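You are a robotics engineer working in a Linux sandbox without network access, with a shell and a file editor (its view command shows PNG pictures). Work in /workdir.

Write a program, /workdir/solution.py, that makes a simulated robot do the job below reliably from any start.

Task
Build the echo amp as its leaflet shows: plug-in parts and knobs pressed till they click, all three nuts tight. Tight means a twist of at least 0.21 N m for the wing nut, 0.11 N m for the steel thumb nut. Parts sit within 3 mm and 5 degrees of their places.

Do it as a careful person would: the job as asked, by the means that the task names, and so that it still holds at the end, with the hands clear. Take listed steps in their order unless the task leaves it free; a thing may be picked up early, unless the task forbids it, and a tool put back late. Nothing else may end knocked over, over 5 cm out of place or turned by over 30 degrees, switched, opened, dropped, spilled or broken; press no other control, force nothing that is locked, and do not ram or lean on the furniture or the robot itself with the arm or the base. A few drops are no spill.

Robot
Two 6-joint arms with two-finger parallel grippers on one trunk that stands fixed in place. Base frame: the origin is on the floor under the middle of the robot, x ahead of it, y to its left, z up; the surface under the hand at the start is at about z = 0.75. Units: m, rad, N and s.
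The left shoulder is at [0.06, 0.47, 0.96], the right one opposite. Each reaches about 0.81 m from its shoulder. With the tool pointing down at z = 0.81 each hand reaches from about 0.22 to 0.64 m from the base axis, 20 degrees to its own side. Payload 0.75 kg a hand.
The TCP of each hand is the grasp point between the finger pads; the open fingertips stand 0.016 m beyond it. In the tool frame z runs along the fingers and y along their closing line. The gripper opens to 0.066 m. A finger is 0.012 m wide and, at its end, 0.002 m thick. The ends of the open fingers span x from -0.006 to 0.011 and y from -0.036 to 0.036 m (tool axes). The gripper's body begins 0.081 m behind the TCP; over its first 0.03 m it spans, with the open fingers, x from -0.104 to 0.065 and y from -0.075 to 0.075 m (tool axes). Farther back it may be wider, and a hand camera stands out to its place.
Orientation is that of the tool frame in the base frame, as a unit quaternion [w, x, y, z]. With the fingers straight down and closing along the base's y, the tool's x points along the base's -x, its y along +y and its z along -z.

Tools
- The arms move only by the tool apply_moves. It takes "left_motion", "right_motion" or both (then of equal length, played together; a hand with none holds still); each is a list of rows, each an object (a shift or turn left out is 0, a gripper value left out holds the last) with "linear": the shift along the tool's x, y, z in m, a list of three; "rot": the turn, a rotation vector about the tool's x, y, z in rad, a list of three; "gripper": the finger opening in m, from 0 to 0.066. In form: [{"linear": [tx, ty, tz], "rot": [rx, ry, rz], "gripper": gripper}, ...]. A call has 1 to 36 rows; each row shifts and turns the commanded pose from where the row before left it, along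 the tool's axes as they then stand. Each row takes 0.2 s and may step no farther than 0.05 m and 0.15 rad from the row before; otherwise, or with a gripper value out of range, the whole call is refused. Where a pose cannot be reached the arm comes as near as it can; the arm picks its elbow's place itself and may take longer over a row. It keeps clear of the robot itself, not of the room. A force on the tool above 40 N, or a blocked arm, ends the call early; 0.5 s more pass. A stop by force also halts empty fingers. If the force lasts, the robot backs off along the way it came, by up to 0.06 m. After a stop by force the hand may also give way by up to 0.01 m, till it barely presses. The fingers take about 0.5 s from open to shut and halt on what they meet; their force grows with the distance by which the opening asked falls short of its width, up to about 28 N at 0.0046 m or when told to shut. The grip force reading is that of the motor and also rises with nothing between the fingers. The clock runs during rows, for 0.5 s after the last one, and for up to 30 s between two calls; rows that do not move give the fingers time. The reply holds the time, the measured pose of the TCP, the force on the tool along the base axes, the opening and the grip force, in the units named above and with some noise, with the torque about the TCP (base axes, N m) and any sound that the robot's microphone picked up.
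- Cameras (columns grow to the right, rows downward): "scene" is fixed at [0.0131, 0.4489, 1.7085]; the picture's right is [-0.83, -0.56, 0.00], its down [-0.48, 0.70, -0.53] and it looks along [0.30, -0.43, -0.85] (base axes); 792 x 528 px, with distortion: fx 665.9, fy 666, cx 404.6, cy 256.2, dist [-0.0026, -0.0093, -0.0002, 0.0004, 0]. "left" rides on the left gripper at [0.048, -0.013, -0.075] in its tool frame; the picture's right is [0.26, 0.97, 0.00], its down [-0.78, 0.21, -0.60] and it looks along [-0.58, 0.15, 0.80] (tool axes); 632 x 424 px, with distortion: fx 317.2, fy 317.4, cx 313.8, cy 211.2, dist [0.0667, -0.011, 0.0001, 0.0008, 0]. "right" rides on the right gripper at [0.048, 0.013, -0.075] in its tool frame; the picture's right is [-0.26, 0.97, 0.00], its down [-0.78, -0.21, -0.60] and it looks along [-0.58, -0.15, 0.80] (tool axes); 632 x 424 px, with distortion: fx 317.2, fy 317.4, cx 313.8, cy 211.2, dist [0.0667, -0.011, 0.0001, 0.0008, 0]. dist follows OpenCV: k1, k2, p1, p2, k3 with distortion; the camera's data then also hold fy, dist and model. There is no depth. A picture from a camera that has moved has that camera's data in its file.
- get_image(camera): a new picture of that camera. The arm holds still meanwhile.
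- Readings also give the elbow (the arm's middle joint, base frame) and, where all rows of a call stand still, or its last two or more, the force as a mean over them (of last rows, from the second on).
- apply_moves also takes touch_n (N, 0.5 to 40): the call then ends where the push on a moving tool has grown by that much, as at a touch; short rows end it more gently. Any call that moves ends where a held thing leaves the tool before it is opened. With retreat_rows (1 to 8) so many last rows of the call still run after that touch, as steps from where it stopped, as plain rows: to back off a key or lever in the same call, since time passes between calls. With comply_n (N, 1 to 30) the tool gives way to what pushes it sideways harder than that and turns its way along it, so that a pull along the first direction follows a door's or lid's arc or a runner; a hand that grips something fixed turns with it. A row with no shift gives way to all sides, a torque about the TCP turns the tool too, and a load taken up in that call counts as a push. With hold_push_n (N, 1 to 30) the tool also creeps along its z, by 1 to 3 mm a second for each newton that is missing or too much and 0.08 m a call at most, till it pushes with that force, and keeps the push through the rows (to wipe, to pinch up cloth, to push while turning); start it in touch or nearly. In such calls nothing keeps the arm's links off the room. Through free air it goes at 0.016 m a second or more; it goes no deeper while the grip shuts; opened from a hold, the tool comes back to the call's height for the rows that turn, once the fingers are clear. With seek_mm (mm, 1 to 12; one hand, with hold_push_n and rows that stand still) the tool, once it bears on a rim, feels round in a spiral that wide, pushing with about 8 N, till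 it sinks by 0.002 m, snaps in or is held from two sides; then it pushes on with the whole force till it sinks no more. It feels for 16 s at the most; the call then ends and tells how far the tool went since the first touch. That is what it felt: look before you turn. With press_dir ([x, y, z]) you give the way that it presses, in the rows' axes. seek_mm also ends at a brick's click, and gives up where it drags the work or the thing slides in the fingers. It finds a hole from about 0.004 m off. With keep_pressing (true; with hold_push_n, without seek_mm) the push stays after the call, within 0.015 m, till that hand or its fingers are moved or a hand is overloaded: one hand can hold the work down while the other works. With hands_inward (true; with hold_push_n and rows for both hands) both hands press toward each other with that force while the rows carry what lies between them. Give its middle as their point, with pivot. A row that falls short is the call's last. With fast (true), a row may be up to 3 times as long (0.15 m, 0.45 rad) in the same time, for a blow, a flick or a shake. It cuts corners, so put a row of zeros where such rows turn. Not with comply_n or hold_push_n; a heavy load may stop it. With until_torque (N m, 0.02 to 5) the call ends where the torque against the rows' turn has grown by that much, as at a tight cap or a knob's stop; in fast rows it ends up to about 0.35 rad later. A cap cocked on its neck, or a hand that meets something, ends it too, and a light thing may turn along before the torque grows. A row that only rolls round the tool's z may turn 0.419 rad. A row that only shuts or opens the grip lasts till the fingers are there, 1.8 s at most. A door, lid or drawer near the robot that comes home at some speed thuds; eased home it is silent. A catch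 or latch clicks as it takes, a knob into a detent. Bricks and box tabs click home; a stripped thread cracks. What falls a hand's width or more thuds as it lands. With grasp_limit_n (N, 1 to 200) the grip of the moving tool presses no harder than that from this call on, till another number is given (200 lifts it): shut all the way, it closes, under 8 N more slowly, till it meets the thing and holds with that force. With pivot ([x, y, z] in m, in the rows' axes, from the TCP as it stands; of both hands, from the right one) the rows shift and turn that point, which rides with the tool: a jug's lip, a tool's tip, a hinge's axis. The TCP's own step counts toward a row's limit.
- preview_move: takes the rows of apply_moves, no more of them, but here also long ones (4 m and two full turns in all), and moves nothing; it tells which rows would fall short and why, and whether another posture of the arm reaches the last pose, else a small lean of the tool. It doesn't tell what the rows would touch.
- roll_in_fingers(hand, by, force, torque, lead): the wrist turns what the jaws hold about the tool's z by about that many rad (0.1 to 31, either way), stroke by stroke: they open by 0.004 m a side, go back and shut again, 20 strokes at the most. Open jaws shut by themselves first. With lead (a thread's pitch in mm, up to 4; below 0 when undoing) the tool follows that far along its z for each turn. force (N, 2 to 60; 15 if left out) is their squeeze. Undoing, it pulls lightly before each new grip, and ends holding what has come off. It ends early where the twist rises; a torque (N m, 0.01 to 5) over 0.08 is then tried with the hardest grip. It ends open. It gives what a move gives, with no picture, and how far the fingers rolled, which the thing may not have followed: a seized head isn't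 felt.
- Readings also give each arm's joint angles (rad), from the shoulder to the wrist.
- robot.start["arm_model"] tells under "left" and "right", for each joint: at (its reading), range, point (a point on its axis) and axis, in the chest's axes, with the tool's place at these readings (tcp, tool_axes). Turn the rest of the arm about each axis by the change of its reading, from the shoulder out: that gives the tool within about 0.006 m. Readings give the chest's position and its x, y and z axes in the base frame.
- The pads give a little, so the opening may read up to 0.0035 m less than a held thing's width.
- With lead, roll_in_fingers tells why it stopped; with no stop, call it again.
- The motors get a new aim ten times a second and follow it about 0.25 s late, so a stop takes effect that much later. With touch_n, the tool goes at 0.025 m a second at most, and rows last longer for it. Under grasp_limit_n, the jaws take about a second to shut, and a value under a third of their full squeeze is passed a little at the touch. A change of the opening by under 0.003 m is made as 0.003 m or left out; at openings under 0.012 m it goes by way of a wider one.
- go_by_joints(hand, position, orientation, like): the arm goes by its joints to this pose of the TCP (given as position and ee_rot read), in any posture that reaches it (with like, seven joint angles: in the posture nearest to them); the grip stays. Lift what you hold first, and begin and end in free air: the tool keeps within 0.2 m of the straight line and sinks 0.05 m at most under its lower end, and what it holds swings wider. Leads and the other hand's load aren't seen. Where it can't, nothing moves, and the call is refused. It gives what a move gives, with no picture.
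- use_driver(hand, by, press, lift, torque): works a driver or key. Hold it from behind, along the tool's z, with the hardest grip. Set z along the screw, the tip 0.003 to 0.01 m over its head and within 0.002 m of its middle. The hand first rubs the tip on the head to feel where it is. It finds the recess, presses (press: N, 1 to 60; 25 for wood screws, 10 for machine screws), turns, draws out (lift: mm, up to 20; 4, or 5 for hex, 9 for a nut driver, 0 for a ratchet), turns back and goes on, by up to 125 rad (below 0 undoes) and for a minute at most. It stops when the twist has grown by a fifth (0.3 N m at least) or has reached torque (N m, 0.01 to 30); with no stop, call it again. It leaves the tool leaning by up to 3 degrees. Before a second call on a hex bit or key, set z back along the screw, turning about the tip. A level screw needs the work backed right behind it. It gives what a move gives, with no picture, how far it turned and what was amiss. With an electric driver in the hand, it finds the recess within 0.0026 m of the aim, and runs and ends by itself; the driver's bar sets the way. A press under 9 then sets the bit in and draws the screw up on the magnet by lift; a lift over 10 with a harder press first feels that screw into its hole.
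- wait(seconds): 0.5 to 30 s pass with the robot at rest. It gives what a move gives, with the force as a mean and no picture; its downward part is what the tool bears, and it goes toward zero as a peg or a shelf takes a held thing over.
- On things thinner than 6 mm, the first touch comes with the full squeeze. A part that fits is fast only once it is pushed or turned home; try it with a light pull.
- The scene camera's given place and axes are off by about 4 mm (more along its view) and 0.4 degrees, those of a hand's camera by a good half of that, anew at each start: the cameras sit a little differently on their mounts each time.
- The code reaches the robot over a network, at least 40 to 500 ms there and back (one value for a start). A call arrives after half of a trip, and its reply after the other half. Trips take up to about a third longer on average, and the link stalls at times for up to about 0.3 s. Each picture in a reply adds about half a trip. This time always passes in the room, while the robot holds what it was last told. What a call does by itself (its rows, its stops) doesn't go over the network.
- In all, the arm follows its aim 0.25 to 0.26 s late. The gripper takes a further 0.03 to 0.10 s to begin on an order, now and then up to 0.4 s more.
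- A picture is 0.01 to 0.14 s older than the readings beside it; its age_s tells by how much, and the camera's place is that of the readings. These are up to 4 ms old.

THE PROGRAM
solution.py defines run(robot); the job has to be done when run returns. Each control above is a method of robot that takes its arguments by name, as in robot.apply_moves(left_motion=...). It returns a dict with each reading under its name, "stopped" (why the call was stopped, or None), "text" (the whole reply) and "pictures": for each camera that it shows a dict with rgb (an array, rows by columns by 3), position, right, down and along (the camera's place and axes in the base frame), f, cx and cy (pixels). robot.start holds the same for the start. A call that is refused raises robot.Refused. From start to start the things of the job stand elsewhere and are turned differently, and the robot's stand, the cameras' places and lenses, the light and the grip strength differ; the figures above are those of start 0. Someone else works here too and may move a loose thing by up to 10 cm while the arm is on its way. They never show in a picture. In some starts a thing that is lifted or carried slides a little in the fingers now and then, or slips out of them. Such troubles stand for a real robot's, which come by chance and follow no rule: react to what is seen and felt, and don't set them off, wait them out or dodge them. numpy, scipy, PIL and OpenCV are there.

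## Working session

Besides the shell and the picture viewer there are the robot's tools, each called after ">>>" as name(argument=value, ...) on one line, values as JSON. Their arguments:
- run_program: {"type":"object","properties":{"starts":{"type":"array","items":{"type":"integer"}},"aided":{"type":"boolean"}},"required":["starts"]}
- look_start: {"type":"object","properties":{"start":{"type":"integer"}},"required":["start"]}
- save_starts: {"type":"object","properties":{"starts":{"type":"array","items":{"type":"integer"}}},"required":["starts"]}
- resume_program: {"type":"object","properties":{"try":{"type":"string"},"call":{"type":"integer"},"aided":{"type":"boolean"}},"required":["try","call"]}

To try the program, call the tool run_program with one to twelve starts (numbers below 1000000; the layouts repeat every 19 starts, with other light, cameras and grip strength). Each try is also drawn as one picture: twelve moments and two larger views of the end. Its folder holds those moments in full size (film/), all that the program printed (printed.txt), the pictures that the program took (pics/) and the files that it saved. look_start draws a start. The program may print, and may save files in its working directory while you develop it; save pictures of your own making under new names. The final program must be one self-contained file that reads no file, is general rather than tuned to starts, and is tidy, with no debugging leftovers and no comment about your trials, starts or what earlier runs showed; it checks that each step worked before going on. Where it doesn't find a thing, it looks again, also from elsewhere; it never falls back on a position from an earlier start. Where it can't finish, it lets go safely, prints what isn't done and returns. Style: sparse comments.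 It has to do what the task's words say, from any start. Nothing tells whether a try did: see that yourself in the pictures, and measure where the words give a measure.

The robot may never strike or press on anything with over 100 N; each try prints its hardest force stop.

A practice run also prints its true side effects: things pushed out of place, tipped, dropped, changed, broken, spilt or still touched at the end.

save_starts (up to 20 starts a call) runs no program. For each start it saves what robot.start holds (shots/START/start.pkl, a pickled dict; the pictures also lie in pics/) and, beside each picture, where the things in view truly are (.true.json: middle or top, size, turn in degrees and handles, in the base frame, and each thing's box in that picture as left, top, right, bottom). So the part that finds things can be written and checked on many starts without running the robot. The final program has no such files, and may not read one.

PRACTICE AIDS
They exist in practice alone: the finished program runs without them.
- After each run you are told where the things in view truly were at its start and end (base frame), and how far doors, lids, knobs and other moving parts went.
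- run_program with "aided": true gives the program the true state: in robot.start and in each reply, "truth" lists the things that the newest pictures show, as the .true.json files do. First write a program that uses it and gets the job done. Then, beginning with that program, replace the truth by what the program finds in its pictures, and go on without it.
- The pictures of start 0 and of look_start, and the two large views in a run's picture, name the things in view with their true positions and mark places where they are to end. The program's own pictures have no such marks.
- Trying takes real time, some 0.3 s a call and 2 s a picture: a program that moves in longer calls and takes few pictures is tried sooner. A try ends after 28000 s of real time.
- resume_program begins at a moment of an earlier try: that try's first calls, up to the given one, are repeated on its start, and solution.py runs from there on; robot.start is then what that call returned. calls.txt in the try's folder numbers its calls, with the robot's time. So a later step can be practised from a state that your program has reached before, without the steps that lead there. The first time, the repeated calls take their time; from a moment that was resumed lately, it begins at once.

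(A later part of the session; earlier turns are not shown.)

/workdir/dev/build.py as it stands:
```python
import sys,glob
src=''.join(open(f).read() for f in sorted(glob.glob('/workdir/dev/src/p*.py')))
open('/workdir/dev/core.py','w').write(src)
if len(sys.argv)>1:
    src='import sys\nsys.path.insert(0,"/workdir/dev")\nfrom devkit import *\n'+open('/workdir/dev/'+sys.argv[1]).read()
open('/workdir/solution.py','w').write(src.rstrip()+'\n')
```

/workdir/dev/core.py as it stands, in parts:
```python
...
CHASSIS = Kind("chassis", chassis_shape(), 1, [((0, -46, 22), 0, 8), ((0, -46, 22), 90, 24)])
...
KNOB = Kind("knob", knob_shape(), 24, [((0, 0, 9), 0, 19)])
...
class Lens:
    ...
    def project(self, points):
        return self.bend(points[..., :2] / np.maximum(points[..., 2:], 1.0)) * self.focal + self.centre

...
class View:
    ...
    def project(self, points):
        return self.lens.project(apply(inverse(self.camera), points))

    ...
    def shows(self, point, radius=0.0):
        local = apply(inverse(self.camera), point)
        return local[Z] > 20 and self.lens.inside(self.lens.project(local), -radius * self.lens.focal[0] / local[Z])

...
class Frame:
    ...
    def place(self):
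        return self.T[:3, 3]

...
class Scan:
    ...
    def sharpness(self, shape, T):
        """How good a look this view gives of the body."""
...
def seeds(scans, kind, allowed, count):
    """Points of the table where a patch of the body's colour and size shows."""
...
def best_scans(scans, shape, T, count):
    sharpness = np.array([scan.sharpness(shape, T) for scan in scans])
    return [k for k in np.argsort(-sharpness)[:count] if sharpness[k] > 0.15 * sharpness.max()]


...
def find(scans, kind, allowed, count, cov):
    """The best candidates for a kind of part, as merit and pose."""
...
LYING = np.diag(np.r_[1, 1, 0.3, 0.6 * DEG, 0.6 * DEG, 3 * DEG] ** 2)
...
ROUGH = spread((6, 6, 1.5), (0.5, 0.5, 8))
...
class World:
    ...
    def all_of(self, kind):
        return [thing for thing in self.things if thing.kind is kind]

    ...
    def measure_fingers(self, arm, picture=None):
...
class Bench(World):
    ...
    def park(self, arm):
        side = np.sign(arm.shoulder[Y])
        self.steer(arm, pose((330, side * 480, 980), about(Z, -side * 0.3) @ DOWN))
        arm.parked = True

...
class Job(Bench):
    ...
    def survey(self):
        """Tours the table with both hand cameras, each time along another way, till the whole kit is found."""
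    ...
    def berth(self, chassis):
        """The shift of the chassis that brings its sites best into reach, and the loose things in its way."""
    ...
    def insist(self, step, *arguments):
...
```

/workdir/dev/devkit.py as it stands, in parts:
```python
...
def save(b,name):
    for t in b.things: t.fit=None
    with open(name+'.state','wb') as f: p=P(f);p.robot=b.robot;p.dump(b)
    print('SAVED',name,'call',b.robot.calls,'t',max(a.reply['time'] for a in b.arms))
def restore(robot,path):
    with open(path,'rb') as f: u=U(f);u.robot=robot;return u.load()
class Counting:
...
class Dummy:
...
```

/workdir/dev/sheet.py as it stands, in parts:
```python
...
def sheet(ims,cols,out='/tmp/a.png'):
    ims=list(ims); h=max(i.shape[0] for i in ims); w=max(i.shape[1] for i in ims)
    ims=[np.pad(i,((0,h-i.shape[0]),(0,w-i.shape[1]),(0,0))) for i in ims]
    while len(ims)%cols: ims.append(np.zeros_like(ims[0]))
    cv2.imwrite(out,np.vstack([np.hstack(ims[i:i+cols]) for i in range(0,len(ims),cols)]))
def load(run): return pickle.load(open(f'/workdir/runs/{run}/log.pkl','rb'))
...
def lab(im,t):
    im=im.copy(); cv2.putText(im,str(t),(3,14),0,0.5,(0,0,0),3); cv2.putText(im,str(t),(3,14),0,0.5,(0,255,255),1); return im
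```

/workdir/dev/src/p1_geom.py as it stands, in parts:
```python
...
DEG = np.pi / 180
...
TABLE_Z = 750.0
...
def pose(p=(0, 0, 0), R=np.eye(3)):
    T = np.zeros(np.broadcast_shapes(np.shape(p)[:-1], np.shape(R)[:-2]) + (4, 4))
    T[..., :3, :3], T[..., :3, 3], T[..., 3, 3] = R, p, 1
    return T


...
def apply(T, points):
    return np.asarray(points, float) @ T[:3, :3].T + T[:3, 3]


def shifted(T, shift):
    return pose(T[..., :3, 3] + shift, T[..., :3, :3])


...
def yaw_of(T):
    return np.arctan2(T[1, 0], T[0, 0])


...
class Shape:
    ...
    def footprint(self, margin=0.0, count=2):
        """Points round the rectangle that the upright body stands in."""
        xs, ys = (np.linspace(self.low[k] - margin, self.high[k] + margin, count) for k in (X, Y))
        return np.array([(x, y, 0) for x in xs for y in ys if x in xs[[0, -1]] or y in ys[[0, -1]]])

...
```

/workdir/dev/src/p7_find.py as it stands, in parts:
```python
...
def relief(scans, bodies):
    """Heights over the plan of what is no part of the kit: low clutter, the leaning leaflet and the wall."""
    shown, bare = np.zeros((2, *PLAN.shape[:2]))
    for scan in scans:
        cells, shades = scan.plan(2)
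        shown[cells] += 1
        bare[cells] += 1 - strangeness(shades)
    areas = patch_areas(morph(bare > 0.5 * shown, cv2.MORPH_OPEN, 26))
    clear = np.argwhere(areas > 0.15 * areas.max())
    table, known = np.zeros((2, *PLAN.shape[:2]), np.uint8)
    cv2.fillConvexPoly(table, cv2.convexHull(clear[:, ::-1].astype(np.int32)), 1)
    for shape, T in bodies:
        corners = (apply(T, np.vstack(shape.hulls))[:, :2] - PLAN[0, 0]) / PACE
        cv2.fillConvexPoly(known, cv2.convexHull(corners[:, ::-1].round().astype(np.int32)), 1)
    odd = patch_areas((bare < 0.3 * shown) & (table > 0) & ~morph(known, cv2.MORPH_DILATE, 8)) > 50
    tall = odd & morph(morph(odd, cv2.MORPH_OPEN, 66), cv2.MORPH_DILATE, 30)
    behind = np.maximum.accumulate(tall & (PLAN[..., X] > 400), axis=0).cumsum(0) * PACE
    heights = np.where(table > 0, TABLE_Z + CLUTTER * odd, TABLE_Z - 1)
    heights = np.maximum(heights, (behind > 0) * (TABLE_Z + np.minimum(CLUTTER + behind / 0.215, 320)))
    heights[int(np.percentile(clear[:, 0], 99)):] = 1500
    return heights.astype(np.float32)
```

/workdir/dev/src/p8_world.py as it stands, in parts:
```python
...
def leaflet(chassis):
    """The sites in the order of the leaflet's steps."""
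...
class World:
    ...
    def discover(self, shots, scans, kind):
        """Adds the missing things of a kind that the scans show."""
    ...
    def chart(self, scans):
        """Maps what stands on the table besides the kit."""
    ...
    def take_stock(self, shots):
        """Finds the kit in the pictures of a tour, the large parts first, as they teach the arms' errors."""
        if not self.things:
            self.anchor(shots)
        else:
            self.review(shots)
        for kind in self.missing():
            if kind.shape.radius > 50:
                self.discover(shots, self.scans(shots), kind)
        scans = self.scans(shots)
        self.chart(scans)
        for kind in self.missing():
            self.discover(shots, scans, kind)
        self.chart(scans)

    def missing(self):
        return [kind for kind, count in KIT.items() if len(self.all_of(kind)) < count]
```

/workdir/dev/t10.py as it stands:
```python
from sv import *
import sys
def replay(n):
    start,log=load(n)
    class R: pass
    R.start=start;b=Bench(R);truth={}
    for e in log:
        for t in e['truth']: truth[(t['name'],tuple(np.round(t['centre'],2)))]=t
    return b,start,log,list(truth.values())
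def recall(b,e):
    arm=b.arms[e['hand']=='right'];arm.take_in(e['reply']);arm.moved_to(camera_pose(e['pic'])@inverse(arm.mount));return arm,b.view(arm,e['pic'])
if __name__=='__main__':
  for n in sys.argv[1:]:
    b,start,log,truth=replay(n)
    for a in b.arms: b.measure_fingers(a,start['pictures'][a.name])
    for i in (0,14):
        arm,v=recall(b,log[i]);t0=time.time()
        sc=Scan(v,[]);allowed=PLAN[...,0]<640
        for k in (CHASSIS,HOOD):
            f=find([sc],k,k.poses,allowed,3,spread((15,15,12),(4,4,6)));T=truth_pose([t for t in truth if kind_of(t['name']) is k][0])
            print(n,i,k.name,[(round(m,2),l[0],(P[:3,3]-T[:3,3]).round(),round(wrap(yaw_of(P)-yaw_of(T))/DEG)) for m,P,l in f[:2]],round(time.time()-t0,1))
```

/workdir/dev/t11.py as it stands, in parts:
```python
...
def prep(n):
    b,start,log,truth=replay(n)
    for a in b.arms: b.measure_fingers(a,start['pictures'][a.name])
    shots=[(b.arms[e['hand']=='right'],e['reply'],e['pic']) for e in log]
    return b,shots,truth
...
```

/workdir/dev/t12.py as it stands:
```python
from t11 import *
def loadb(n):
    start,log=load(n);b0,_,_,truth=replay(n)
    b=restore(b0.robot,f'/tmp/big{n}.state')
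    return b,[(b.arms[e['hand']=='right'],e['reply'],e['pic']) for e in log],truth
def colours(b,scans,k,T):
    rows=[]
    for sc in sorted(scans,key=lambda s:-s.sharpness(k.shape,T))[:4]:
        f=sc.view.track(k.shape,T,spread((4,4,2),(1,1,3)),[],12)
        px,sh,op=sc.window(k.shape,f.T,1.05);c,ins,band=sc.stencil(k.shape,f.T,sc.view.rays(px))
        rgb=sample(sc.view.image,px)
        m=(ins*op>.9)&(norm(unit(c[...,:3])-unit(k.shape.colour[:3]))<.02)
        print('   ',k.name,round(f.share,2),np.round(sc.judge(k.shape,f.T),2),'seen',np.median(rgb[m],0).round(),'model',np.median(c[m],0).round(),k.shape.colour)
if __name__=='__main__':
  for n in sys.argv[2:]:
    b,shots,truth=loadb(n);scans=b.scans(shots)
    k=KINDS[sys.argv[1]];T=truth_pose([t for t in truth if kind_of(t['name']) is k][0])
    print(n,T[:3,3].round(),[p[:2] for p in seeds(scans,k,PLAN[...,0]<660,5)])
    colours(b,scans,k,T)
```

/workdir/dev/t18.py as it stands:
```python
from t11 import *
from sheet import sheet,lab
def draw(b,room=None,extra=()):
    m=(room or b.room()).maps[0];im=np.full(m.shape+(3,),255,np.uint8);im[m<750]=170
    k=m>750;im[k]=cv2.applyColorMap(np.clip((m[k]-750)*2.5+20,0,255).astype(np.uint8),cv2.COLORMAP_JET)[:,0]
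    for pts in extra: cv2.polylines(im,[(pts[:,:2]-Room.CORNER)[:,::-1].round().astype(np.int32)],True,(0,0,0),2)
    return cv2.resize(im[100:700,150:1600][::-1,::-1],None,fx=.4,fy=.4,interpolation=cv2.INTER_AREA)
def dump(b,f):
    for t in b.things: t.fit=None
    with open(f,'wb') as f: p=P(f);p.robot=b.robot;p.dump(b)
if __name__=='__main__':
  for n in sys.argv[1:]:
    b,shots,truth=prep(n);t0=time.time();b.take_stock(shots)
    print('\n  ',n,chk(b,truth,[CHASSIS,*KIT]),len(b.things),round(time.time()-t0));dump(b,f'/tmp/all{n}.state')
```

```bash
cd /workdir/dev; cat t11.py; cat sheet.py; cat show.py; ls /tmp/all*.state; cat > t19.py <<'E'
from t18 import *
n=sys.argv[1]
b=restore(Dummy(),f'/tmp/all{n}.state')
start,log=load(n)
seen={}
for e in log:
    for t in e['truth']: seen[(t['name'],tuple(t['centre']))]=t
for t in seen.values():
    if 'knob' in t['name']: print(t['name'],t['centre'])
print([t.place.round() for t in b.all_of(KNOB)])
im=draw(b)
s=np.zeros(b.searched.shape+(3,),np.uint8);s[b.searched]=255
s=cv2.resize(s[::-1,::-1],(im.shape[1],im.shape[0]))
cv2.imwrite('/tmp/a.png',cv2.resize(np.vstack([im,s]),None,fx=1.6,fy=1.6))
E
python3 build.py; python3 t19.py 37
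```

```text
from t10 import *
import contextlib
def chk(b,truth,kinds):
    out=''
    for k in kinds:
        ts=[t for t in truth if kind_of(t['name']) is k];got=b.all_of(k)
        for t in ts:
            T=truth_pose(t);g=min(got,key=lambda g:norm(g.middle-apply(T,k.shape.middle)),default=None)
            if g is None: out+=f' {k.name[:5]} MISSING';continue
            d=g.middle-apply(T,k.shape.middle);per=2*np.pi/len(k.turns) if t['tilt']<45 else np.pi
            dy=wrap(yaw_of(g.T)-yaw_of(T),per)/DEG if per>1 else 0
            bad=norm(d)>6 or abs(dy)>6 or abs(tilt_of(g.T)/DEG-t['tilt'])>10
            if norm(d)>15 or abs(dy)>5 or abs(tilt_of(g.T)/DEG-t['tilt'])>10: out+=f' {k.name[:5]}{d.round()}{dy:.0f}/{tilt_of(g.T)/DEG-t["tilt"]:.0f}'
    return out
def prep(n):
    b,start,log,truth=replay(n)
    for a in b.arms: b.measure_fingers(a,start['pictures'][a.name])
    shots=[(b.arms[e['hand']=='right'],e['reply'],e['pic']) for e in log]
    return b,shots,truth
if __name__=='__main__':
  for n in sys.argv[1:]:
    b,shots,truth=prep(n);t0=time.time()
    b.anchor(shots)
    allowed=PLAN[...,0]<660
    for k in (HOOD,MAIN,TONE):
        b.discover(shots,b.scans(shots),k,1,allowed)
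    print(n,chk(b,truth,(CHASSIS,HOOD,MAIN,TONE)),round(time.time()-t0))
    for t in b.things: t.fit=None
    class Rb: calls=0
    for a in b.arms: a.robot=b.robot
    with open(f'/tmp/big{n}.state','wb') as f: p=P(f);p.robot=b.robot;p.dump(b)
import cv2,numpy as np,pickle,sys
def sheet(ims,cols,out='/tmp/a.png'):
    ims=list(ims); h=max(i.shape[0] for i in ims); w=max(i.shape[1] for i in ims)
    ims=[np.pad(i,((0,h-i.shape[0]),(0,w-i.shape[1]),(0,0))) for i in ims]
    while len(ims)%cols: ims.append(np.zeros_like(ims[0]))
    cv2.imwrite(out,np.vstack([np.hstack(ims[i:i+cols]) for i in range(0,len(ims),cols)]))
def load(run): return pickle.load(open(f'/workdir/runs/{run}/log.pkl','rb'))
def bgr(e): return np.ascontiguousarray(e['pic']['rgb'][:,:,::-1])
def crop(im,x0,y0,x1,y1,k,flip=False):
    c=cv2.resize(im[y0:y1,x0:x1],None,fx=k,fy=k,interpolation=cv2.INTER_CUBIC)
    return c[::-1,::-1].copy() if flip else c
def lab(im,t):
    im=im.copy(); cv2.putText(im,str(t),(3,14),0,0.5,(0,0,0),3); cv2.putText(im,str(t),(3,14),0,0.5,(0,255,255),1); return im
import sys;sys.path.insert(0,'/workdir/dev')
from devkit import *
from sheet import sheet,lab
def run_dir(n): return sorted(glob.glob(f'/workdir/runs/{int(n):03d}_*'))[0] if str(n).isdigit() else glob.glob(f'/workdir/runs/{n}*')[0]
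def load_view(run,i):
    e=pickle.load(open(f'{run_dir(run)}/views/{i:03d}.pkl','rb'))
    tool=inverse(e['camera'])@e['tool']
    v=View(e['pic'],e['camera'],[(FINGER_COVERS[s],tool@pose((0,s*e['gap']/2,0))) for s in(-1,1)])
    return e,v
def overlay(e,v,k=1.,box=None,dots=True):
    im=cv2.resize(np.clip(v.image,0,255).astype(np.uint8)[:,:,::-1],None,fx=k,fy=k,interpolation=cv2.INTER_CUBIC).copy()
    bodies=[(KINDS[n].shape,T) for n,T,_ in e['things']]
    if dots:
        for i,(s,T) in enumerate(bodies):
            if not v.shows(apply(T,s.middle),s.radius): continue
            l,t,sure=v.edges(s,T,bodies[:i]+bodies[i+1:],3000)
            if len(l):
                for p in v.project(apply(T,l)): cv2.circle(im,tuple(((p+.5)*k-.5).round().astype(int)),1 if k>2.9 else 0,(255,0,255),-1)
        for s in(-1,1):
            for p in v.project(apply(e['tool']@pose((0,s*e['gap']/2,0)),FINGERS[s].edges[:,:3])): cv2.circle(im,tuple(((p+.5)*k-.5).round().astype(int)),0,(255,255,0),-1)
    if box is not None: im=im[int(box[1]*k):int(box[3]*k),int(box[0]*k):int(box[2]*k)]
    return im[::-1,::-1].copy()
if __name__=='__main__':
    a=sys.argv[1:];run=a[0];mode=a[1];ids=[int(x) for x in a[2:]]
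    k,box,cols={'f':(.78,None,3),'F':(1.18,None,2),'c':(2,(190,30,440,250),3),'C':(3,(190,30,440,250),2),'s':(1.5,(190,30,440,250),4)}[mode[0]]
    sheet([lab(overlay(*load_view(run,i),k,box,'n' not in mode),i) for i in ids],cols)
/tmp/all19.state
/tmp/all20.state
/tmp/all21.state
/tmp/all22.state
/tmp/all23.state
/tmp/all24.state
/tmp/all26.state
/tmp/all31.state
/tmp/all32.state
/tmp/all33.state
/tmp/all34.state
/tmp/all35.state
/tmp/all37.state
amplifier knob [0.574, 0.509, 0.758]
[array([318., 431., 750.]), array([288., 490., 750.]), array([332., 500., 750.])]
```

View /tmp/a.png

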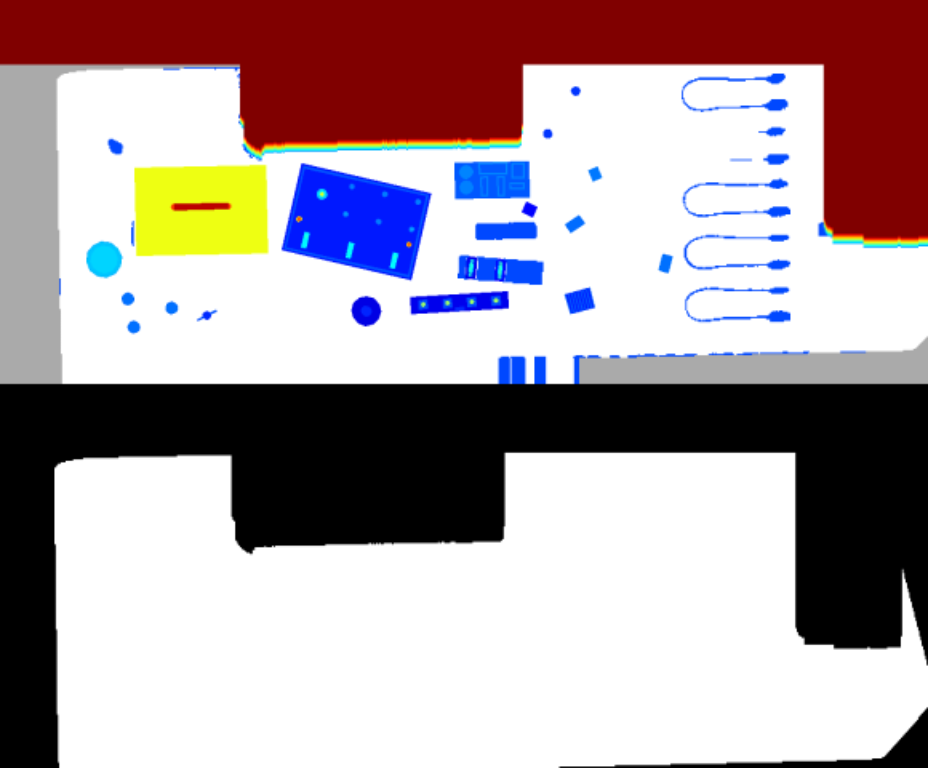

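```bash
cd /workdir; ls runs | tail -30; ls shots/18/pics
```

```text
023_start0
024_start0
025_start0
026_start0
027_start0
028_start0
029_start0
030_start0
031_start0
032_start0
033_start0
034_start0
035_start0
036_start0
037_start0
038_start0
039_start0
040_start19
041_start20
041_start21
041_start22
041_start23
041_start24
041_start26
041_start31
041_start32
041_start33
041_start34
041_start35
041_start37
000_left.json
000_left.png
000_left.true.json
000_right.json
000_right.png
000_right.true.json
000_scene.json
000_scene.png
000_scene.true.json
```

```bash
cd /workdir/dev; cat t15.py t10.py; cat > t20.py <<'E'
from t18 import *
n=sys.argv[1]
b0,shots0,truth=prep(n)
b=restore(b0.robot,f'/tmp/all{n}.state')
shots=[(b.arms[a.name=='right'],r,p) for a,r,p in shots0]
scans=b.scans(shots)
pt=np.array([574,509,750.])
print([p.round() for p in seeds(scans,KNOB,b.searched,10)])
for m,T,d in find(scans,KNOB,b.searched,3,LYING+ROUGH): print(round(m,2),T[:3,3].round(),d)
ks=best_scans(scans,KNOB.shape,pose(pt),6);print(ks)
ims=[]
for k in range(len(scans)):
    v=scans[k].view
    if v.shows(pt):
        u=v.project(pt+(0,0,8)).astype(int);im=np.pad(np.clip(v.image,0,255).astype(np.uint8)[:,:,::-1],((40,40),(40,40),(0,0)))
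        ims.append(lab(cv2.resize(im[u[1]:u[1]+80,u[0]:u[0]+80],None,fx=3,fy=3,interpolation=cv2.INTER_CUBIC),f'{k} {scans[k].sharpness(KNOB.shape,pose(pt)):.0f}'))
sheet(ims,4)
E
python3 t20.py 37
```

```text
from t12 import *
from sheet import sheet,lab
ims=[]
for n in sys.argv[2:]:
    b,shots,truth=loadb(n);scans=b.scans(shots)
    h=relief(scans,b.bodies());allowed=(h>=TABLE_Z)&(h<TABLE_Z+13)
    for name in sys.argv[1].split(','):
      k=KINDS[name]
      for t in [t for t in truth if kind_of(t['name']) is k]:
        T=truth_pose(t);mid=apply(T,k.shape.middle)
        S=seeds(scans,k,allowed,10);rank=[(i,round(norm((p-mid)[:2]))) for i,p in enumerate(S) if norm((p-mid)[:2])<25]
        near=[scans[i] for i in best_scans(scans,k.shape,T,4)]
        m,F=examine(near,k.shape,T,spread((5,5,1.5),(1,1,8)));l=examine.last
        g=sorted(near[0].slide(k.shape,shifted(k.poses,(*mid[:2],750+k.perch))),key=lambda g:-g[0])[:4]
        print(n,name,'rank',rank,'truth merit',round(m,2),l,(apply(F,k.shape.middle)-mid).round(),'slide',[(round(m,2),round(norm(apply(P,k.shape.middle)-apply(F,k.shape.middle))),round(wrap(yaw_of(P)-yaw_of(T),np.pi)/DEG),round(tilt_of(P)/DEG)) for m,P in g])
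        for sc in near[:3]:
            c=sc.view.project(apply(F,k.shape.middle)).round().astype(int);r=int(k.shape.radius*317/norm(sc.view.camera[:3,3]-mid)*1.5)
            im=cv2.getRectSubPix(np.clip(sc.view.image,0,255).astype(np.uint8),(2*r,2*r),tuple(map(float,c)))[:,:,::-1]
            ims.append(cv2.resize(im,(150,150),interpolation=cv2.INTER_CUBIC))
sheet(ims,12)
from sv import *
import sys
def replay(n):
    start,log=load(n)
    class R: pass
    R.start=start;b=Bench(R);truth={}
    for e in log:
        for t in e['truth']: truth[(t['name'],tuple(np.round(t['centre'],2)))]=t
    return b,start,log,list(truth.values())
def recall(b,e):
    arm=b.arms[e['hand']=='right'];arm.take_in(e['reply']);arm.moved_to(camera_pose(e['pic'])@inverse(arm.mount));return arm,b.view(arm,e['pic'])
if __name__=='__main__':
  for n in sys.argv[1:]:
    b,start,log,truth=replay(n)
    for a in b.arms: b.measure_fingers(a,start['pictures'][a.name])
    for i in (0,14):
        arm,v=recall(b,log[i]);t0=time.time()
        sc=Scan(v,[]);allowed=PLAN[...,0]<640
        for k in (CHASSIS,HOOD):
            f=find([sc],k,k.poses,allowed,3,spread((15,15,12),(4,4,6)));T=truth_pose([t for t in truth if kind_of(t['name']) is k][0])
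            print(n,i,k.name,[(round(m,2),l[0],(P[:3,3]-T[:3,3]).round(),round(wrap(yaw_of(P)-yaw_of(T))/DEG)) for m,P,l in f[:2]],round(time.time()-t0,1))
[array([ 592., -510.,  750.], dtype=float32), array([ 548., -506.,  750.], dtype=float32), array([566., 518., 750.], dtype=float32), array([390., -26., 750.], dtype=float32), array([370., -22., 750.], dtype=float32), array([ 360., -140.,  750.], dtype=float32), array([ 382., -142.,  750.], dtype=float32), array([394., -46., 750.], dtype=float32), array([392., -74., 750.], dtype=float32), array([390., -90., 750.], dtype=float32)]
1.43 [569. 519. 750.] [0.5  0.99 3.99]
0.74 [ 549. -510.  750.] [0.31 0.46 3.99]
0.68 [387. -27. 750.] [0.27 0.48 2.06]
[10, 9, 5, 4, 8, 27]
```

```bash
cd /workdir/dev; python3 - <<'E'
s=open('src/p8_world.py').read()
s=s.replace("""        for kind in self.missing():
            self.discover(shots, scans, kind)
        self.chart(scans)
""","""        for _ in range(2):
            for kind in self.missing():
                self.discover(shots, scans, kind)
            self.chart(scans)
""")
open('src/p8_world.py','w').write(s)
E
python3 build.py; cat > t21.py <<'E'
from t18 import *
ims=[]
for n in sys.argv[1:]:
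    b=restore(Dummy(),f'/tmp/all{n}.state');b.__class__=Job
    ch=one(b,CHASSIS);b.sites=leaflet(ch);t0=time.time()
    print(n,int(n)%19,ch.place.round(),round(yaw_of(ch.T)/DEG),end='')
    sh,h=b.berth(ch)
    ims.append(lab(draw(b,extra=[apply(shifted(ch.T,sh),CHASSIS.shape.footprint()[[0,1,3,2]])]),n))
sheet(ims,3)
E
(python3 t18.py 37 > /tmp/o37 &) ; python3 t21.py 19 20 21 22 23 24 26 31 32 33 34 35
```

```text
19 0 [467. -33. 750.] -88   berth [-160.    0.    0.] 8.6 stay 115.9 ['heat sink']
20 1 [469.  67. 750.] -94   berth [-220.  -20.    0.] 6.0 stay 113.8 ['ring transformer', 'thumb nut']
21 2 [484.  70. 749.] -92   berth [-150.  -20.    0.] 12.9 stay 134.2 ['ring transformer', 'fuse']
22 3 [522.   1. 750.] -90   berth [-160.   10.    0.] 8.8 stay 325.9 ['ring transformer', 'capacitor']
23 4 [437. -29. 750.] -89   berth [-200.   10.    0.] 4.5 stay 85.7 ['capacitor']
24 5 [457.  68. 750.] -91   berth [-160.  -20.    0.] 3.8 stay 99.1 ['ring transformer']
26 7 [519.  82. 750.] -97   berth [-140.  -70.    0.] 13.0 stay 231.2 ['ring transformer', 'thumb nut']
31 12 [514.  49. 750.] -92   berth [-150.  -10.    0.] 10.4 stay 249.7 ['ring transformer', 'relay']
32 13 [434. -31. 750.] -178   berth [-190.   30.    0.] 3.3 stay 149.1 []
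33 14 [417. 113. 749.] 174   berth [-10.  20.   0.] 14.4 stay 15.3 []
34 15 [424. -50. 750.] 87   berth [-210.   20.    0.] 7.1 stay 35.1 ['clamp disc']
35 16 [441. -86. 750.] 91   berth [-220.   10.    0.] 13.9 stay 80.9 ['ring transformer', 'capacitor']
```

View /tmp/a.png

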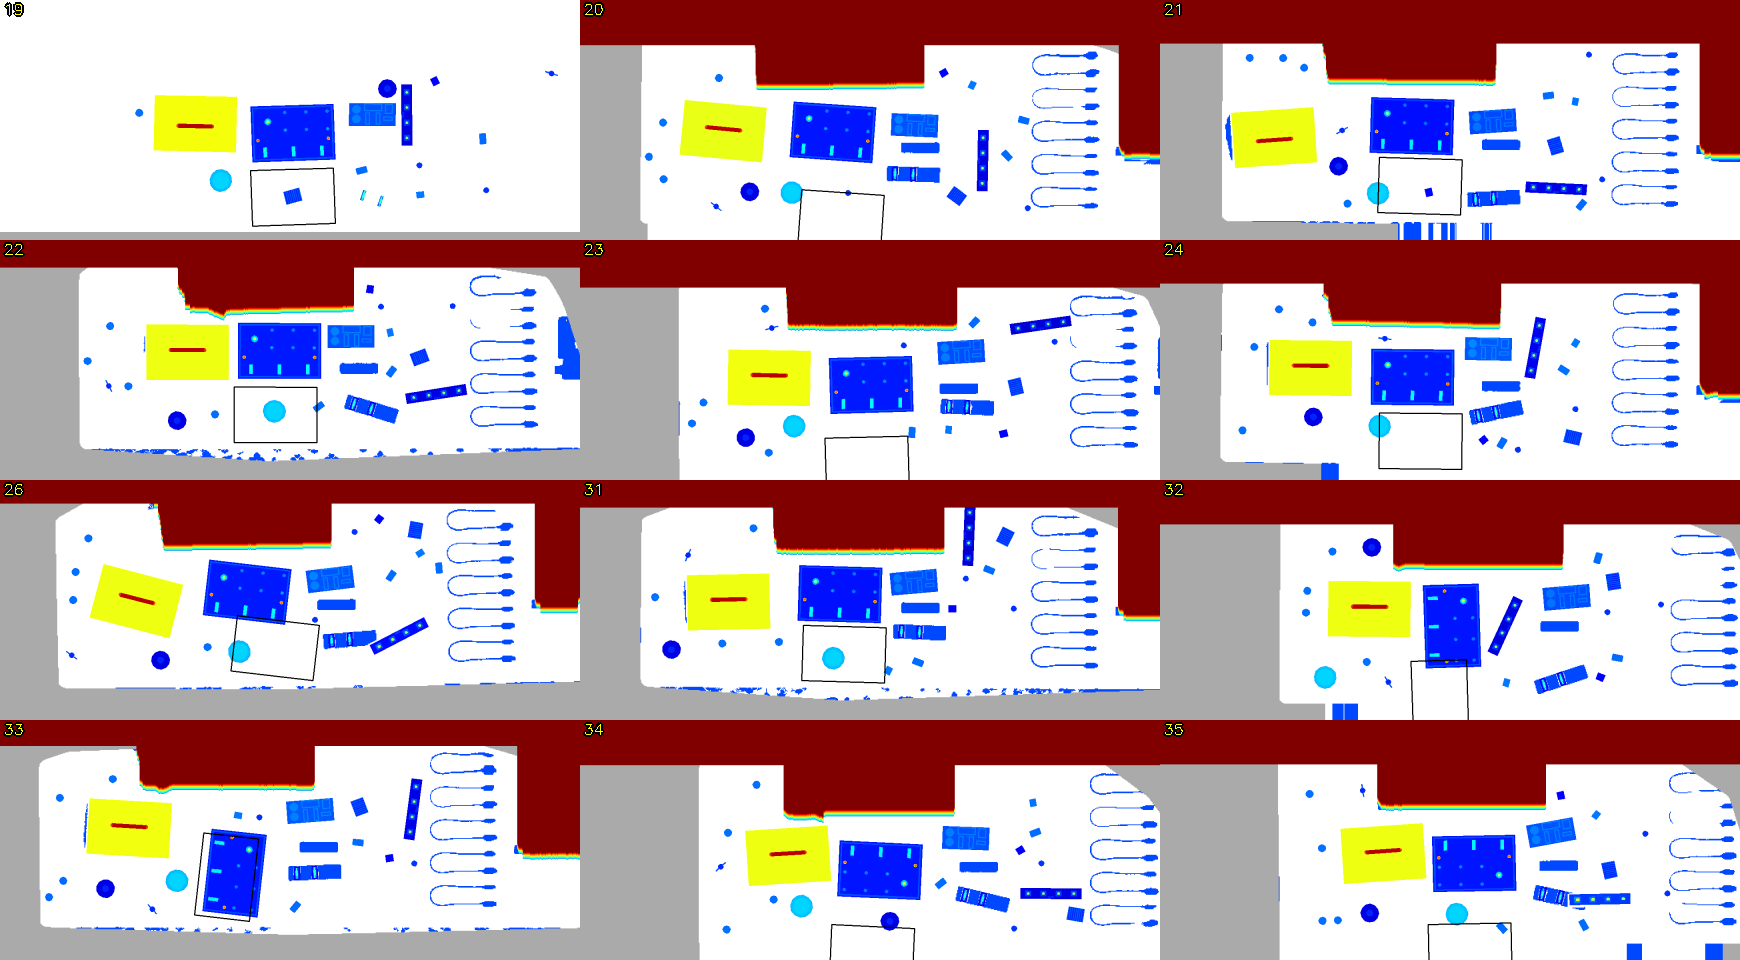

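```bash
cd /workdir/dev; cat /tmp/o37; python3 - <<'E'
s=open('src/p7_find.py').read()
s=s.replace("""    heights[int(np.percentile(clear[:, 0], 99)):] = 1500
""","""    heights[0], heights[int(np.percentile(clear[:, 0], 99)):] = TABLE_Z - 1, 1500
""")
open('src/p7_find.py','w').write(s)
E
cat >> devkit.py <<'E'

def steps(b,first=0,last=99):
    try:
        if first==0:
            for arm in b.arms: b.measure_fingers(arm,b.robot.start["pictures"][arm.name])
            b.survey();b.sites=leaflet(b.all_of(CHASSIS)[0]);print();save(b,'s1')
        if first<=1: b.insist(b.make_room);save(b,'s2')
        for i,site in enumerate(b.sites,2):
            if first<=i<=last: print('=====',i,site.kind.name);b.insist(b.fill,site);save(b,f's{i+1}')
        if last>30:
            for arm in b.arms: b.park(arm)
    except Exception as e:
        import traceback;print(traceback.format_exc()[-900:]);save(b,'fail')
def strict(self,step,*a): return step(*a)
E
cat > e16.py <<'E'
def run(robot):
    Job.insist=strict
    steps(Job(Counting(robot)))
E
python3 build.py e16.py
```

```text
(no output)
```

>>> run_program(starts=[0])

```text
start 0: the program ran to its end; ended at 542 s after 433 calls; force stops 0; side effects: none; picture: runs/042_start0/film.png
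truly, at the start (base frame, m): amplifier chassis middle [0.466, -0.03, 0.786], turned -88.0 degrees; ring transformer middle [0.346, 0.15, 0.763], turned -51.0 degrees; clamp disc middle [0.307, -0.032, 0.754], turned -39.0 degrees; main board middle [0.513, -0.228, 0.764], turned -90.0 degrees; tone board middle [0.512, -0.314, 0.772], turned 0.0 degrees; amplifier hood middle [0.488, 0.214, 0.795], turned 89.0 degrees; wing nut middle [0.394, 0.392, 0.757], turned -120.0 degrees; capacitor middle [0.454, -0.504, 0.758], turned 93.0 degrees; capacitor middle [0.373, -0.202, 0.758], turned 28.0 degrees; heat sink middle [0.578, -0.266, 0.757], turned -21.0 degrees; relay middle [0.313, -0.348, 0.758], turned 6.0 degrees; blue player module middle [0.311, -0.207, 0.769], turned -108.0 degrees; red radio module middle [0.297, -0.25, 0.769], turned -108.0 degrees; flat fuse middle [0.597, -0.384, 0.753], turned 28.0 degrees; steel thumb nut middle [0.325, -0.513, 0.755], turned -107.0 degrees; steel thumb nut middle [0.387, -0.346, 0.755], turned -18.0 degrees
truly, at the end (base frame, m): amplifier chassis middle [0.328, 0.0, 0.786], turned -89.0 degrees; ring transformer middle [0.357, 0.063, 0.77], turned -33.0 degrees; clamp disc middle [0.358, 0.062, 0.787], turned 125.0 degrees; main board middle [0.513, -0.228, 0.764], turned -90.0 degrees; tone board middle [0.282, -0.001, 0.802], turned -89.0 degrees; amplifier hood middle [0.488, 0.214, 0.795], turned 89.0 degrees; wing nut middle [0.357, 0.063, 0.798], turned -155.0 degrees; capacitor middle [0.454, -0.504, 0.758], turned 93.0 degrees; heat sink middle [0.578, -0.266, 0.757], turned -21.0 degrees; relay middle [0.313, -0.348, 0.758], turned 6.0 degrees; blue player module middle [0.311, -0.207, 0.769],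 turned -108.0 degrees; red radio module middle [0.297, -0.25, 0.769], turned -108.0 degrees; flat fuse middle [0.597, -0.384, 0.753], turned 28.0 degrees; steel thumb nut middle [0.387, -0.346, 0.755], turned -18.0 degrees; amplifier knob middle [0.514, 0.354, 0.758], turned -56.0 degrees; amplifier knob middle [0.6, 0.216, 0.758], turned -84.0 degrees
.  2.  3.  0. -1. -3.] 0
  v48 l|chass NO 0.50/276 0.0mm 0.0|wing  0.56/55 1.0mm 2.3
  v49 l|chass NO 0.43/134 0.0mm 0.0|wing  0.56/57 0.5mm 0.1
   stroke 9 [1.  1.5] 0.108 [-4. -6. -4. -5.  0. -3. -1.] 0
  v50 l|chass NO 0.51/264 0.0mm 0.0|wing  NO 0.45/44 0.0mm 0.0
  v51 l|chass NO 0.35/129 0.0mm 0.0|wing  NO 0.53/53 0.0mm 0.0
   stroke 10 [0. 1.] 0.108 [-4. -1.  2. -2. -2. -1. -0.] 0
  v52 l|chass NO 0.45/231 0.0mm 0.0|wing  0.61/56 1.2mm 3.4
  v53 l|chass NO 0.33/122 0.0mm 0.0|wing  0.57/56 0.5mm 0.5
   stroke 11 [1.1 0.7] 0.108 [ 2.  1.  2. -3.  2. -2. -3.] 0
  v54 l|chass NO 0.53/156 0.0mm 0.0|wing  NO 0.35/35 0.0mm 0.0
  v55 l|chass NO 0.32/118 0.0mm 0.0|wing  NO 0.48/51 0.0mm 0.0
   stroke 12 [0.  0.3] 0.108 [ 3. 11. 21. 22. 20. 32.] 1
  v56 l|chass NO 0.50/312 0.0mm 0.0|wing  NO 0.36/35 0.0mm 0.0
  v57 l|chass NO 0.46/306 0.0mm 0.0|wing  NO 0.29/27 0.0mm 0.0
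   stroke 13 [0. 0.] 0.108 [37.] 2
SAVED s5 call 401 t 504.5
===== 5 tone board
PLAN tone board right grip 0 13.5 tilt 0 at [ 513. -317.  750.] stop None cost 0.0 0.0s
  v58 r|tone  0.95/432 0.1mm 0.0
  v59 r|tone  0.95/446 0.3mm 0.0
  v60 r|tone  0.90/260 0.7mm 0.4
  v61 r|chass NO 0.49/67 0.0mm 0.0|tone  0.84/246 0.2mm 0.2
  v62 r|chass NO 0.51/65 0.0mm 0.0|tone  0.79/241 0.1mm 0.1
   enter 0 1 [0.85 8.88] [2.09 8.6 ]
  v63 r|chass 0.56/75 0.6mm 0.0|tone  0.83/252 0.2mm 0.5
   enter 1 0 [0.25 8.56] [2.7  0.94]
   seat [2.71 0.69]
  v64 r|chass 0.58/192 0.4mm 0.1|tone  0.91/440 1.5mm 0.2|tone  0.91/443 0.2mm 0.0
   left True [1.57 0.22]
SAVED s6 call 433 t 541.5
===== 6 main board
f.insert(sorted(spare, key=lambda thing: thing.place[Y])[sorted(places).index(site.T[Y, 3])], site)
    ~~~~~~~~~~~^^^^^^^^^^^^^^^^^^^^^^^^^^^^^^^^^^^^^^^^^^^^^^^^^^^^^^^^^^^^^^^^^^^^^^^^^^^^^^^^^^^^^^^^^^^
  File "/workdir/dev/core.py", line 1903, in insert
    arm = self.fetch(thing, site)
  File "/workdir/dev/core.py", line 1855, in fetch
    arm = self.lift(thing, site)
  File "/workdir/dev/core.py", line 1842, in lift
    arm, g, turned, stop = self.plan(thing, site)
                           ~~~~~~~~~^^^^^^^^^^^^^
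  File "/workdir/dev/devkit.py", line 97, in plan
    t0=time.time();arm,g,tu,stop=r=_plan(self,thing,site);G=thing.T@tu@thing.kind.grips[g]
                                   ~~~~~^^^^^^^^^^^^^^^^^
  File "/workdir/dev/core.py", line 1830, in plan
    raise Failed(f"no way to bring the {thing.name} to its place")
core.Failed: no way to bring the main board to its place

SAVED fail call 433 t 541.5
```

```bash
cd /workdir; cat dev/../runs/042_start0/printed.txt | head -120 | cut -c1-220; cat /tmp/o37
```

```text
|hood 1.53* 0.39 0.32|main 1.39* 0.22 0.21|tone 1.32* 0.18 0.16|ring 1.40* 0.14 0.10|heat 1.49* 0.77 0.69|clam 1.73* 0.73 0.70|blue 1.07* 0.59 0.42|red  1.07* 0.40 0.36|rela 1.59* 0.54 0.30|capa 1.38* 1.34* 0.84 0.74|fus
SAVED s1 call 60 t 107.4
   berth [-140.   30.    0.] 6.9 stay 111.6 ['clamp disc']
PLAN clamp disc right grip 0 16 tilt 0 at [309. -33. 750.] stop (array([ 500., -420.,  750.]), 0) cost 4.1 0.1s
  v0 r|clamp 1.00/137 1.1mm 0.4
  v1 r|clamp 0.89/108 0.1mm 0.4
  v2 r|clamp 0.94/101 2.1mm 0.6
  v3 r|clamp 0.87/93 0.0mm 0.0
  v4 r|clamp 0.91/121 2.2mm 0.2
  v5 r|chass 0.93/571 0.8mm 0.2
  v6 r|chass 0.91/312 0.3mm 0.0
  v7 r|chass 0.61/139 1.9mm 0.7
   haul right [-137.   31.    0.] [-0.1 -0.6 -0.2] 7.7
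  v8 r|chass 0.60/135 2.6mm 0.6
   haul right [-78.  16.   1.] [-0.2 -1.4 -0.2] 7.7
  v9 r|chass 0.57/132 5.2mm 1.6
   haul right [-18.   1.   2.] [ 1.8 -0.5 -1.5] 7.7
  v10 r|chass 0.57/115 4.6mm 1.2
   haul right [6. 5. 1.] [-0.2 -1.1  0.5] 7.7
  v11 r|chass 0.61/116 0.9mm 1.2
   haul right [4. 3. 0.] [-0.1 -1.   0.5] 7.7
  v12 r|chass 0.93/516 5.0mm 0.9
   berth [0. 0. 0.] 6.2 stay 6.2 []
SAVED s2 call 134 t 187.2
===== 2 ring transformer
PLAN ring transformer left grip 0 56 tilt 0 at [348. 148. 750.] stop None cost 0.0 0.0s
  v13 l|ring  0.93/103 0.9mm 0.3
  v14 l|ring  0.93/109 0.2mm 0.6
  v15 l|ring  0.86/102 1.4mm 0.2
  v16 l|chass 0.95/279 1.7mm 0.1|ring  0.95/111 0.4mm 0.4
  v17 l|chass 0.98/283 0.1mm 0.0|ring  0.92/110 0.1mm 0.1
   enter 0 1 [ 0.59 46.65] [ 1.81 40.71]
   seat [1.09 1.05]
  v18 l|chass 0.97/427 0.6mm 0.0|ring  0.98/112 0.8mm 0.1
   left True [0.74 0.02]
SAVED s3 call 159 t 217.3
===== 3 clamp disc
PLAN clamp disc right grip 1 16 tilt 8 at [ 502. -420.  750.] stop None cost 0.7 0.0s
  v19 r|clamp 0.98/124 0.8mm 0.2
  v20 r|clamp 0.98/119 0.2mm 0.1
  v21 r|clamp 0.97/110 0.5mm 0.9
  v22 r|chass 0.92/286 0.6mm 0.1|clamp 0.94/103 0.1mm 0.3
  v23 r|chass 0.93/258 0.2mm 0.0|clamp 0.88/96 0.0mm 0.1
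   enter 0 2 [ 0.4  23.08] [ 0.89 15.06]
   seat [0.77 0.26]
  v24 r|chass 0.95/369 0.4mm 0.1|clamp 0.98/117 0.7mm 0.1
   left True [ 0.71 -0.  ]
SAVED s4 call 187 t 251.5
===== 4 wing nut
PLAN wing nut left grip 0 13 tilt 0 at [397. 390. 750.] stop None cost 0.6 0.0s
  v25 l|wing  0.86/111 1.1mm 0.3
  v26 l|wing  0.84/113 0.1mm 0.3
  v27 l|wing  0.93/113 1.0mm 1.2
  v28 l|chass 0.95/295 1.2mm 0.1|wing  0.92/103 0.2mm 0.8
  v29 l|chass 0.94/276 0.4mm 0.0|wing  0.81/84 0.2mm 0.5
   enter 0 1 [ 0.51 13.77] [1.27 8.42]
  v30 l|chass 0.85/535 0.3mm 0.0|wing  0.88/98 0.3mm 0.8
  v31 l|chass 0.94/241 0.7mm 0.1|wing  0.82/88 0.6mm 0.5
   stroke 0 [0.1 5.2] 0.1 [-6.  3.  1.  7. -0.  3.  0.] 0
  v32 l|chass NO 0.53/349 0.0mm 0.0|wing  NO 0.54/60 0.0mm 0.0
  v33 l|chass 0.66/164 1.4mm 0.1|wing  0.82/89 1.6mm 2.7
   stroke 1 [1.2 5.6] 0.1 [-2.  5.  2.  2. -0. -4. -3.] 0
  v34 l|chass NO 0.43/298 0.0mm 0.0|wing  NO 0.51/57 0.0mm 0.0
  v35 l|chass NO 0.47/121 0.0mm 0.0|wing  NO 0.52/58 0.0mm 0.0
   stroke 2 [0.  5.2] 0.099 [ 6. -1.  3.  3. -2. -3. -3.] 0
  v36 l|chass NO 0.45/311 0.0mm 0.0|wing  0.62/68 0.7mm 0.6
  v37 l|chass NO 0.50/129 0.0mm 0.0|wing  0.60/68 0.2mm 0.2
   stroke 3 [0.4 4.3] 0.101 [ 3. -3.  0.  6.  1.  1.  5.] 0
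  v38 l|chass NO 0.41/295 0.0mm 0.0|wing  0.62/71 0.4mm 0.8
  v39 l|chass 0.59/156 0.8mm 0.1|wing  0.56/60 0.2mm 0.0
   stroke 4 [0.3 3.6] 0.108 [ 0. -5. -2.  3.  2. -1.  4.] 0
  v40 l|chass NO 0.49/343 0.0mm 0.0|wing  NO 0.54/62 0.0mm 0.0
  v41 l|chass 0.57/154 0.7mm 0.1|wing  NO 0.53/59 0.0mm 0.0
   stroke 5 [0.  3.2] 0.108 [-5. -5. -6. -1. -1. -3. -3.] 0
  v42 l|chass NO 0.44/291 0.0mm 0.0|wing  0.60/67 0.9mm 1.2
  v43 l|chass NO 0.53/149 0.0mm 0.0|wing  NO 0.51/55 0.0mm 0.0
   stroke 6 [0.7 3. ] 0.108 [-9.  0. -3. -6. -4. -1. -4.] 0
  v44 l|chass 0.60/365 1.6mm 0.3|wing  0.65/62 1.4mm 1.3
  v45 l|chass 0.58/158 0.7mm 0.1|wing  0.70/75 1.7mm 0.1
   stroke 7 [2. 3.] 0.108 [-5. -4. -0. -3. -1. -1.  1.] 0
  v46 l|chass NO 0.48/267 0.0mm 0.0|wing  0.57/56 1.3mm 1.9
  v47 l|chass NO 0.53/142 0.0mm 0.0|wing  0.58/57 0.4mm 0.1
   stroke 8 [0.8 2. ] 0.108 [ 1.  4.  2.  3.  0. -1. -3.] 0
  v48 l|chass NO 0.50/276 0.0mm 0.0|wing  0.56/55 1.0mm 2.3
  v49 l|chass NO 0.43/134 0.0mm 0.0|wing  0.56/57 0.5mm 0.1
   stroke 9 [1.  1.5] 0.108 [-4. -6. -4. -5.  0. -3. -1.] 0
  v50 l|chass NO 0.51/264 0.0mm 0.0|wing  NO 0.45/44 0.0mm 0.0
  v51 l|chass NO 0.35/129 0.0mm 0.0|wing  NO 0.53/53 0.0mm 0.0
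   stroke 10 [0. 1.] 0.108 [-4. -1.  2. -2. -2. -1. -0.] 0
  v52 l|chass NO 0.45/231 0.0mm 0.0|wing  0.61/56 1.2mm 3.4
  v53 l|chass NO 0.33/122 0.0mm 0.0|wing  0.57/56 0.5mm 0.5
   stroke 11 [1.1 0.7] 0.108 [ 2.  1.  2. -3.  2. -2. -3.] 0
  v54 l|chass NO 0.53/156 0.0mm 0.0|wing  NO 0.35/35 0.0mm 0.0
  v55 l|chass NO 0.32/118 0.0mm 0.0|wing  NO 0.48/51 0.0mm 0.0
   stroke 12 [0.  0.3] 0.108 [ 3. 11. 21. 22. 20. 32.] 1
  v56 l|chass NO 0.50/312 0.0mm 0.0|wing  NO 0.36/35 0.0mm 0.0
  v57 l|chass NO 0.46/306 0.0mm 0.0|wing  NO 0.29/27 0.0mm 0.0
   stroke 13 [0. 0.] 0.108 [37.] 2
SAVED s5 call 401 t 504.5
===== 5 tone board
PLAN tone board right grip 0 13.5 tilt 0 at [ 513. -317.  750.] stop None cost 0.0 0.0s
  v58 r|tone  0.95/432 0.1mm 0.0
  v59 r|tone  0.95/446 0.3mm 0.0
  v60 r|tone  0.90/260 0.7mm 0.4
  v61 r|chass NO 0.49/67 0.0mm 0.0|tone  0.84/246 0.2mm 0.2
  v62 r|chass NO 0.51/65 0.0mm 0.0|tone  0.79/241 0.1mm 0.1
   enter 0 1 [0.85 8.88] [2.09 8.6 ]
  v63 r|chass 0.56/75 0.6mm 0.0|tone  0.83/252 0.2mm 0.5
   enter 1 0 [0.25 8.56] [2.7  0.94]
   seat [2.71 0.69]
  v64 r|chass 0.58/192 0.4mm 0.1|tone  0.91/440 1.5mm 0.2|tone  0.91/443 0.2mm 0.0
   left True [1.57 0.22]
SAVED s6 call 433 t 541.5
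===== 6 main board
f.insert(sorted(spare, key=lambda thing: thing.place[Y])[sorted(places).index(site.T[Y, 3])], site)
    ~~~~~~~~~~~^^^^^^^^^^^^^^^^^^^^^^^^^^^^^^^^^^^^^^^^^^^^^^^^^^^^^^^^^^^^^^^^^^^^^^^^^^^^^^^^^^^^^^^^^^^
  File "/workdir/dev/core.py", line 1903, in insert
    arm = self.fetch(thing, site)
  File "/workdir/dev/core.py", line 1855, in fetch
    arm = self.lift(thing, site)
|hood 1.50* 0.33|main 1.35* 0.23 0.10|tone 1.32* 0.18 0.17|ring 1.43* 0.12 0.12|heat 1.52* 0.79 0.64|clam 1.51* 0.65 0.61|blue 1.01* 0.48 0.41|red  1.06* 0.40 0.37|rela 1.51* 0.55 0.22|capa 1.39* 1.36* 0.60 0.59|fuse 1.43* 0.04|knob 1.50* 1.47* 1.46* 0.73 0.68 0.68|wing 1.11* 0.94 0.83|thum 1.39* 1.10* 0.85 0.71|knob 1.43* 0.73 0.68
   37  20 70
```

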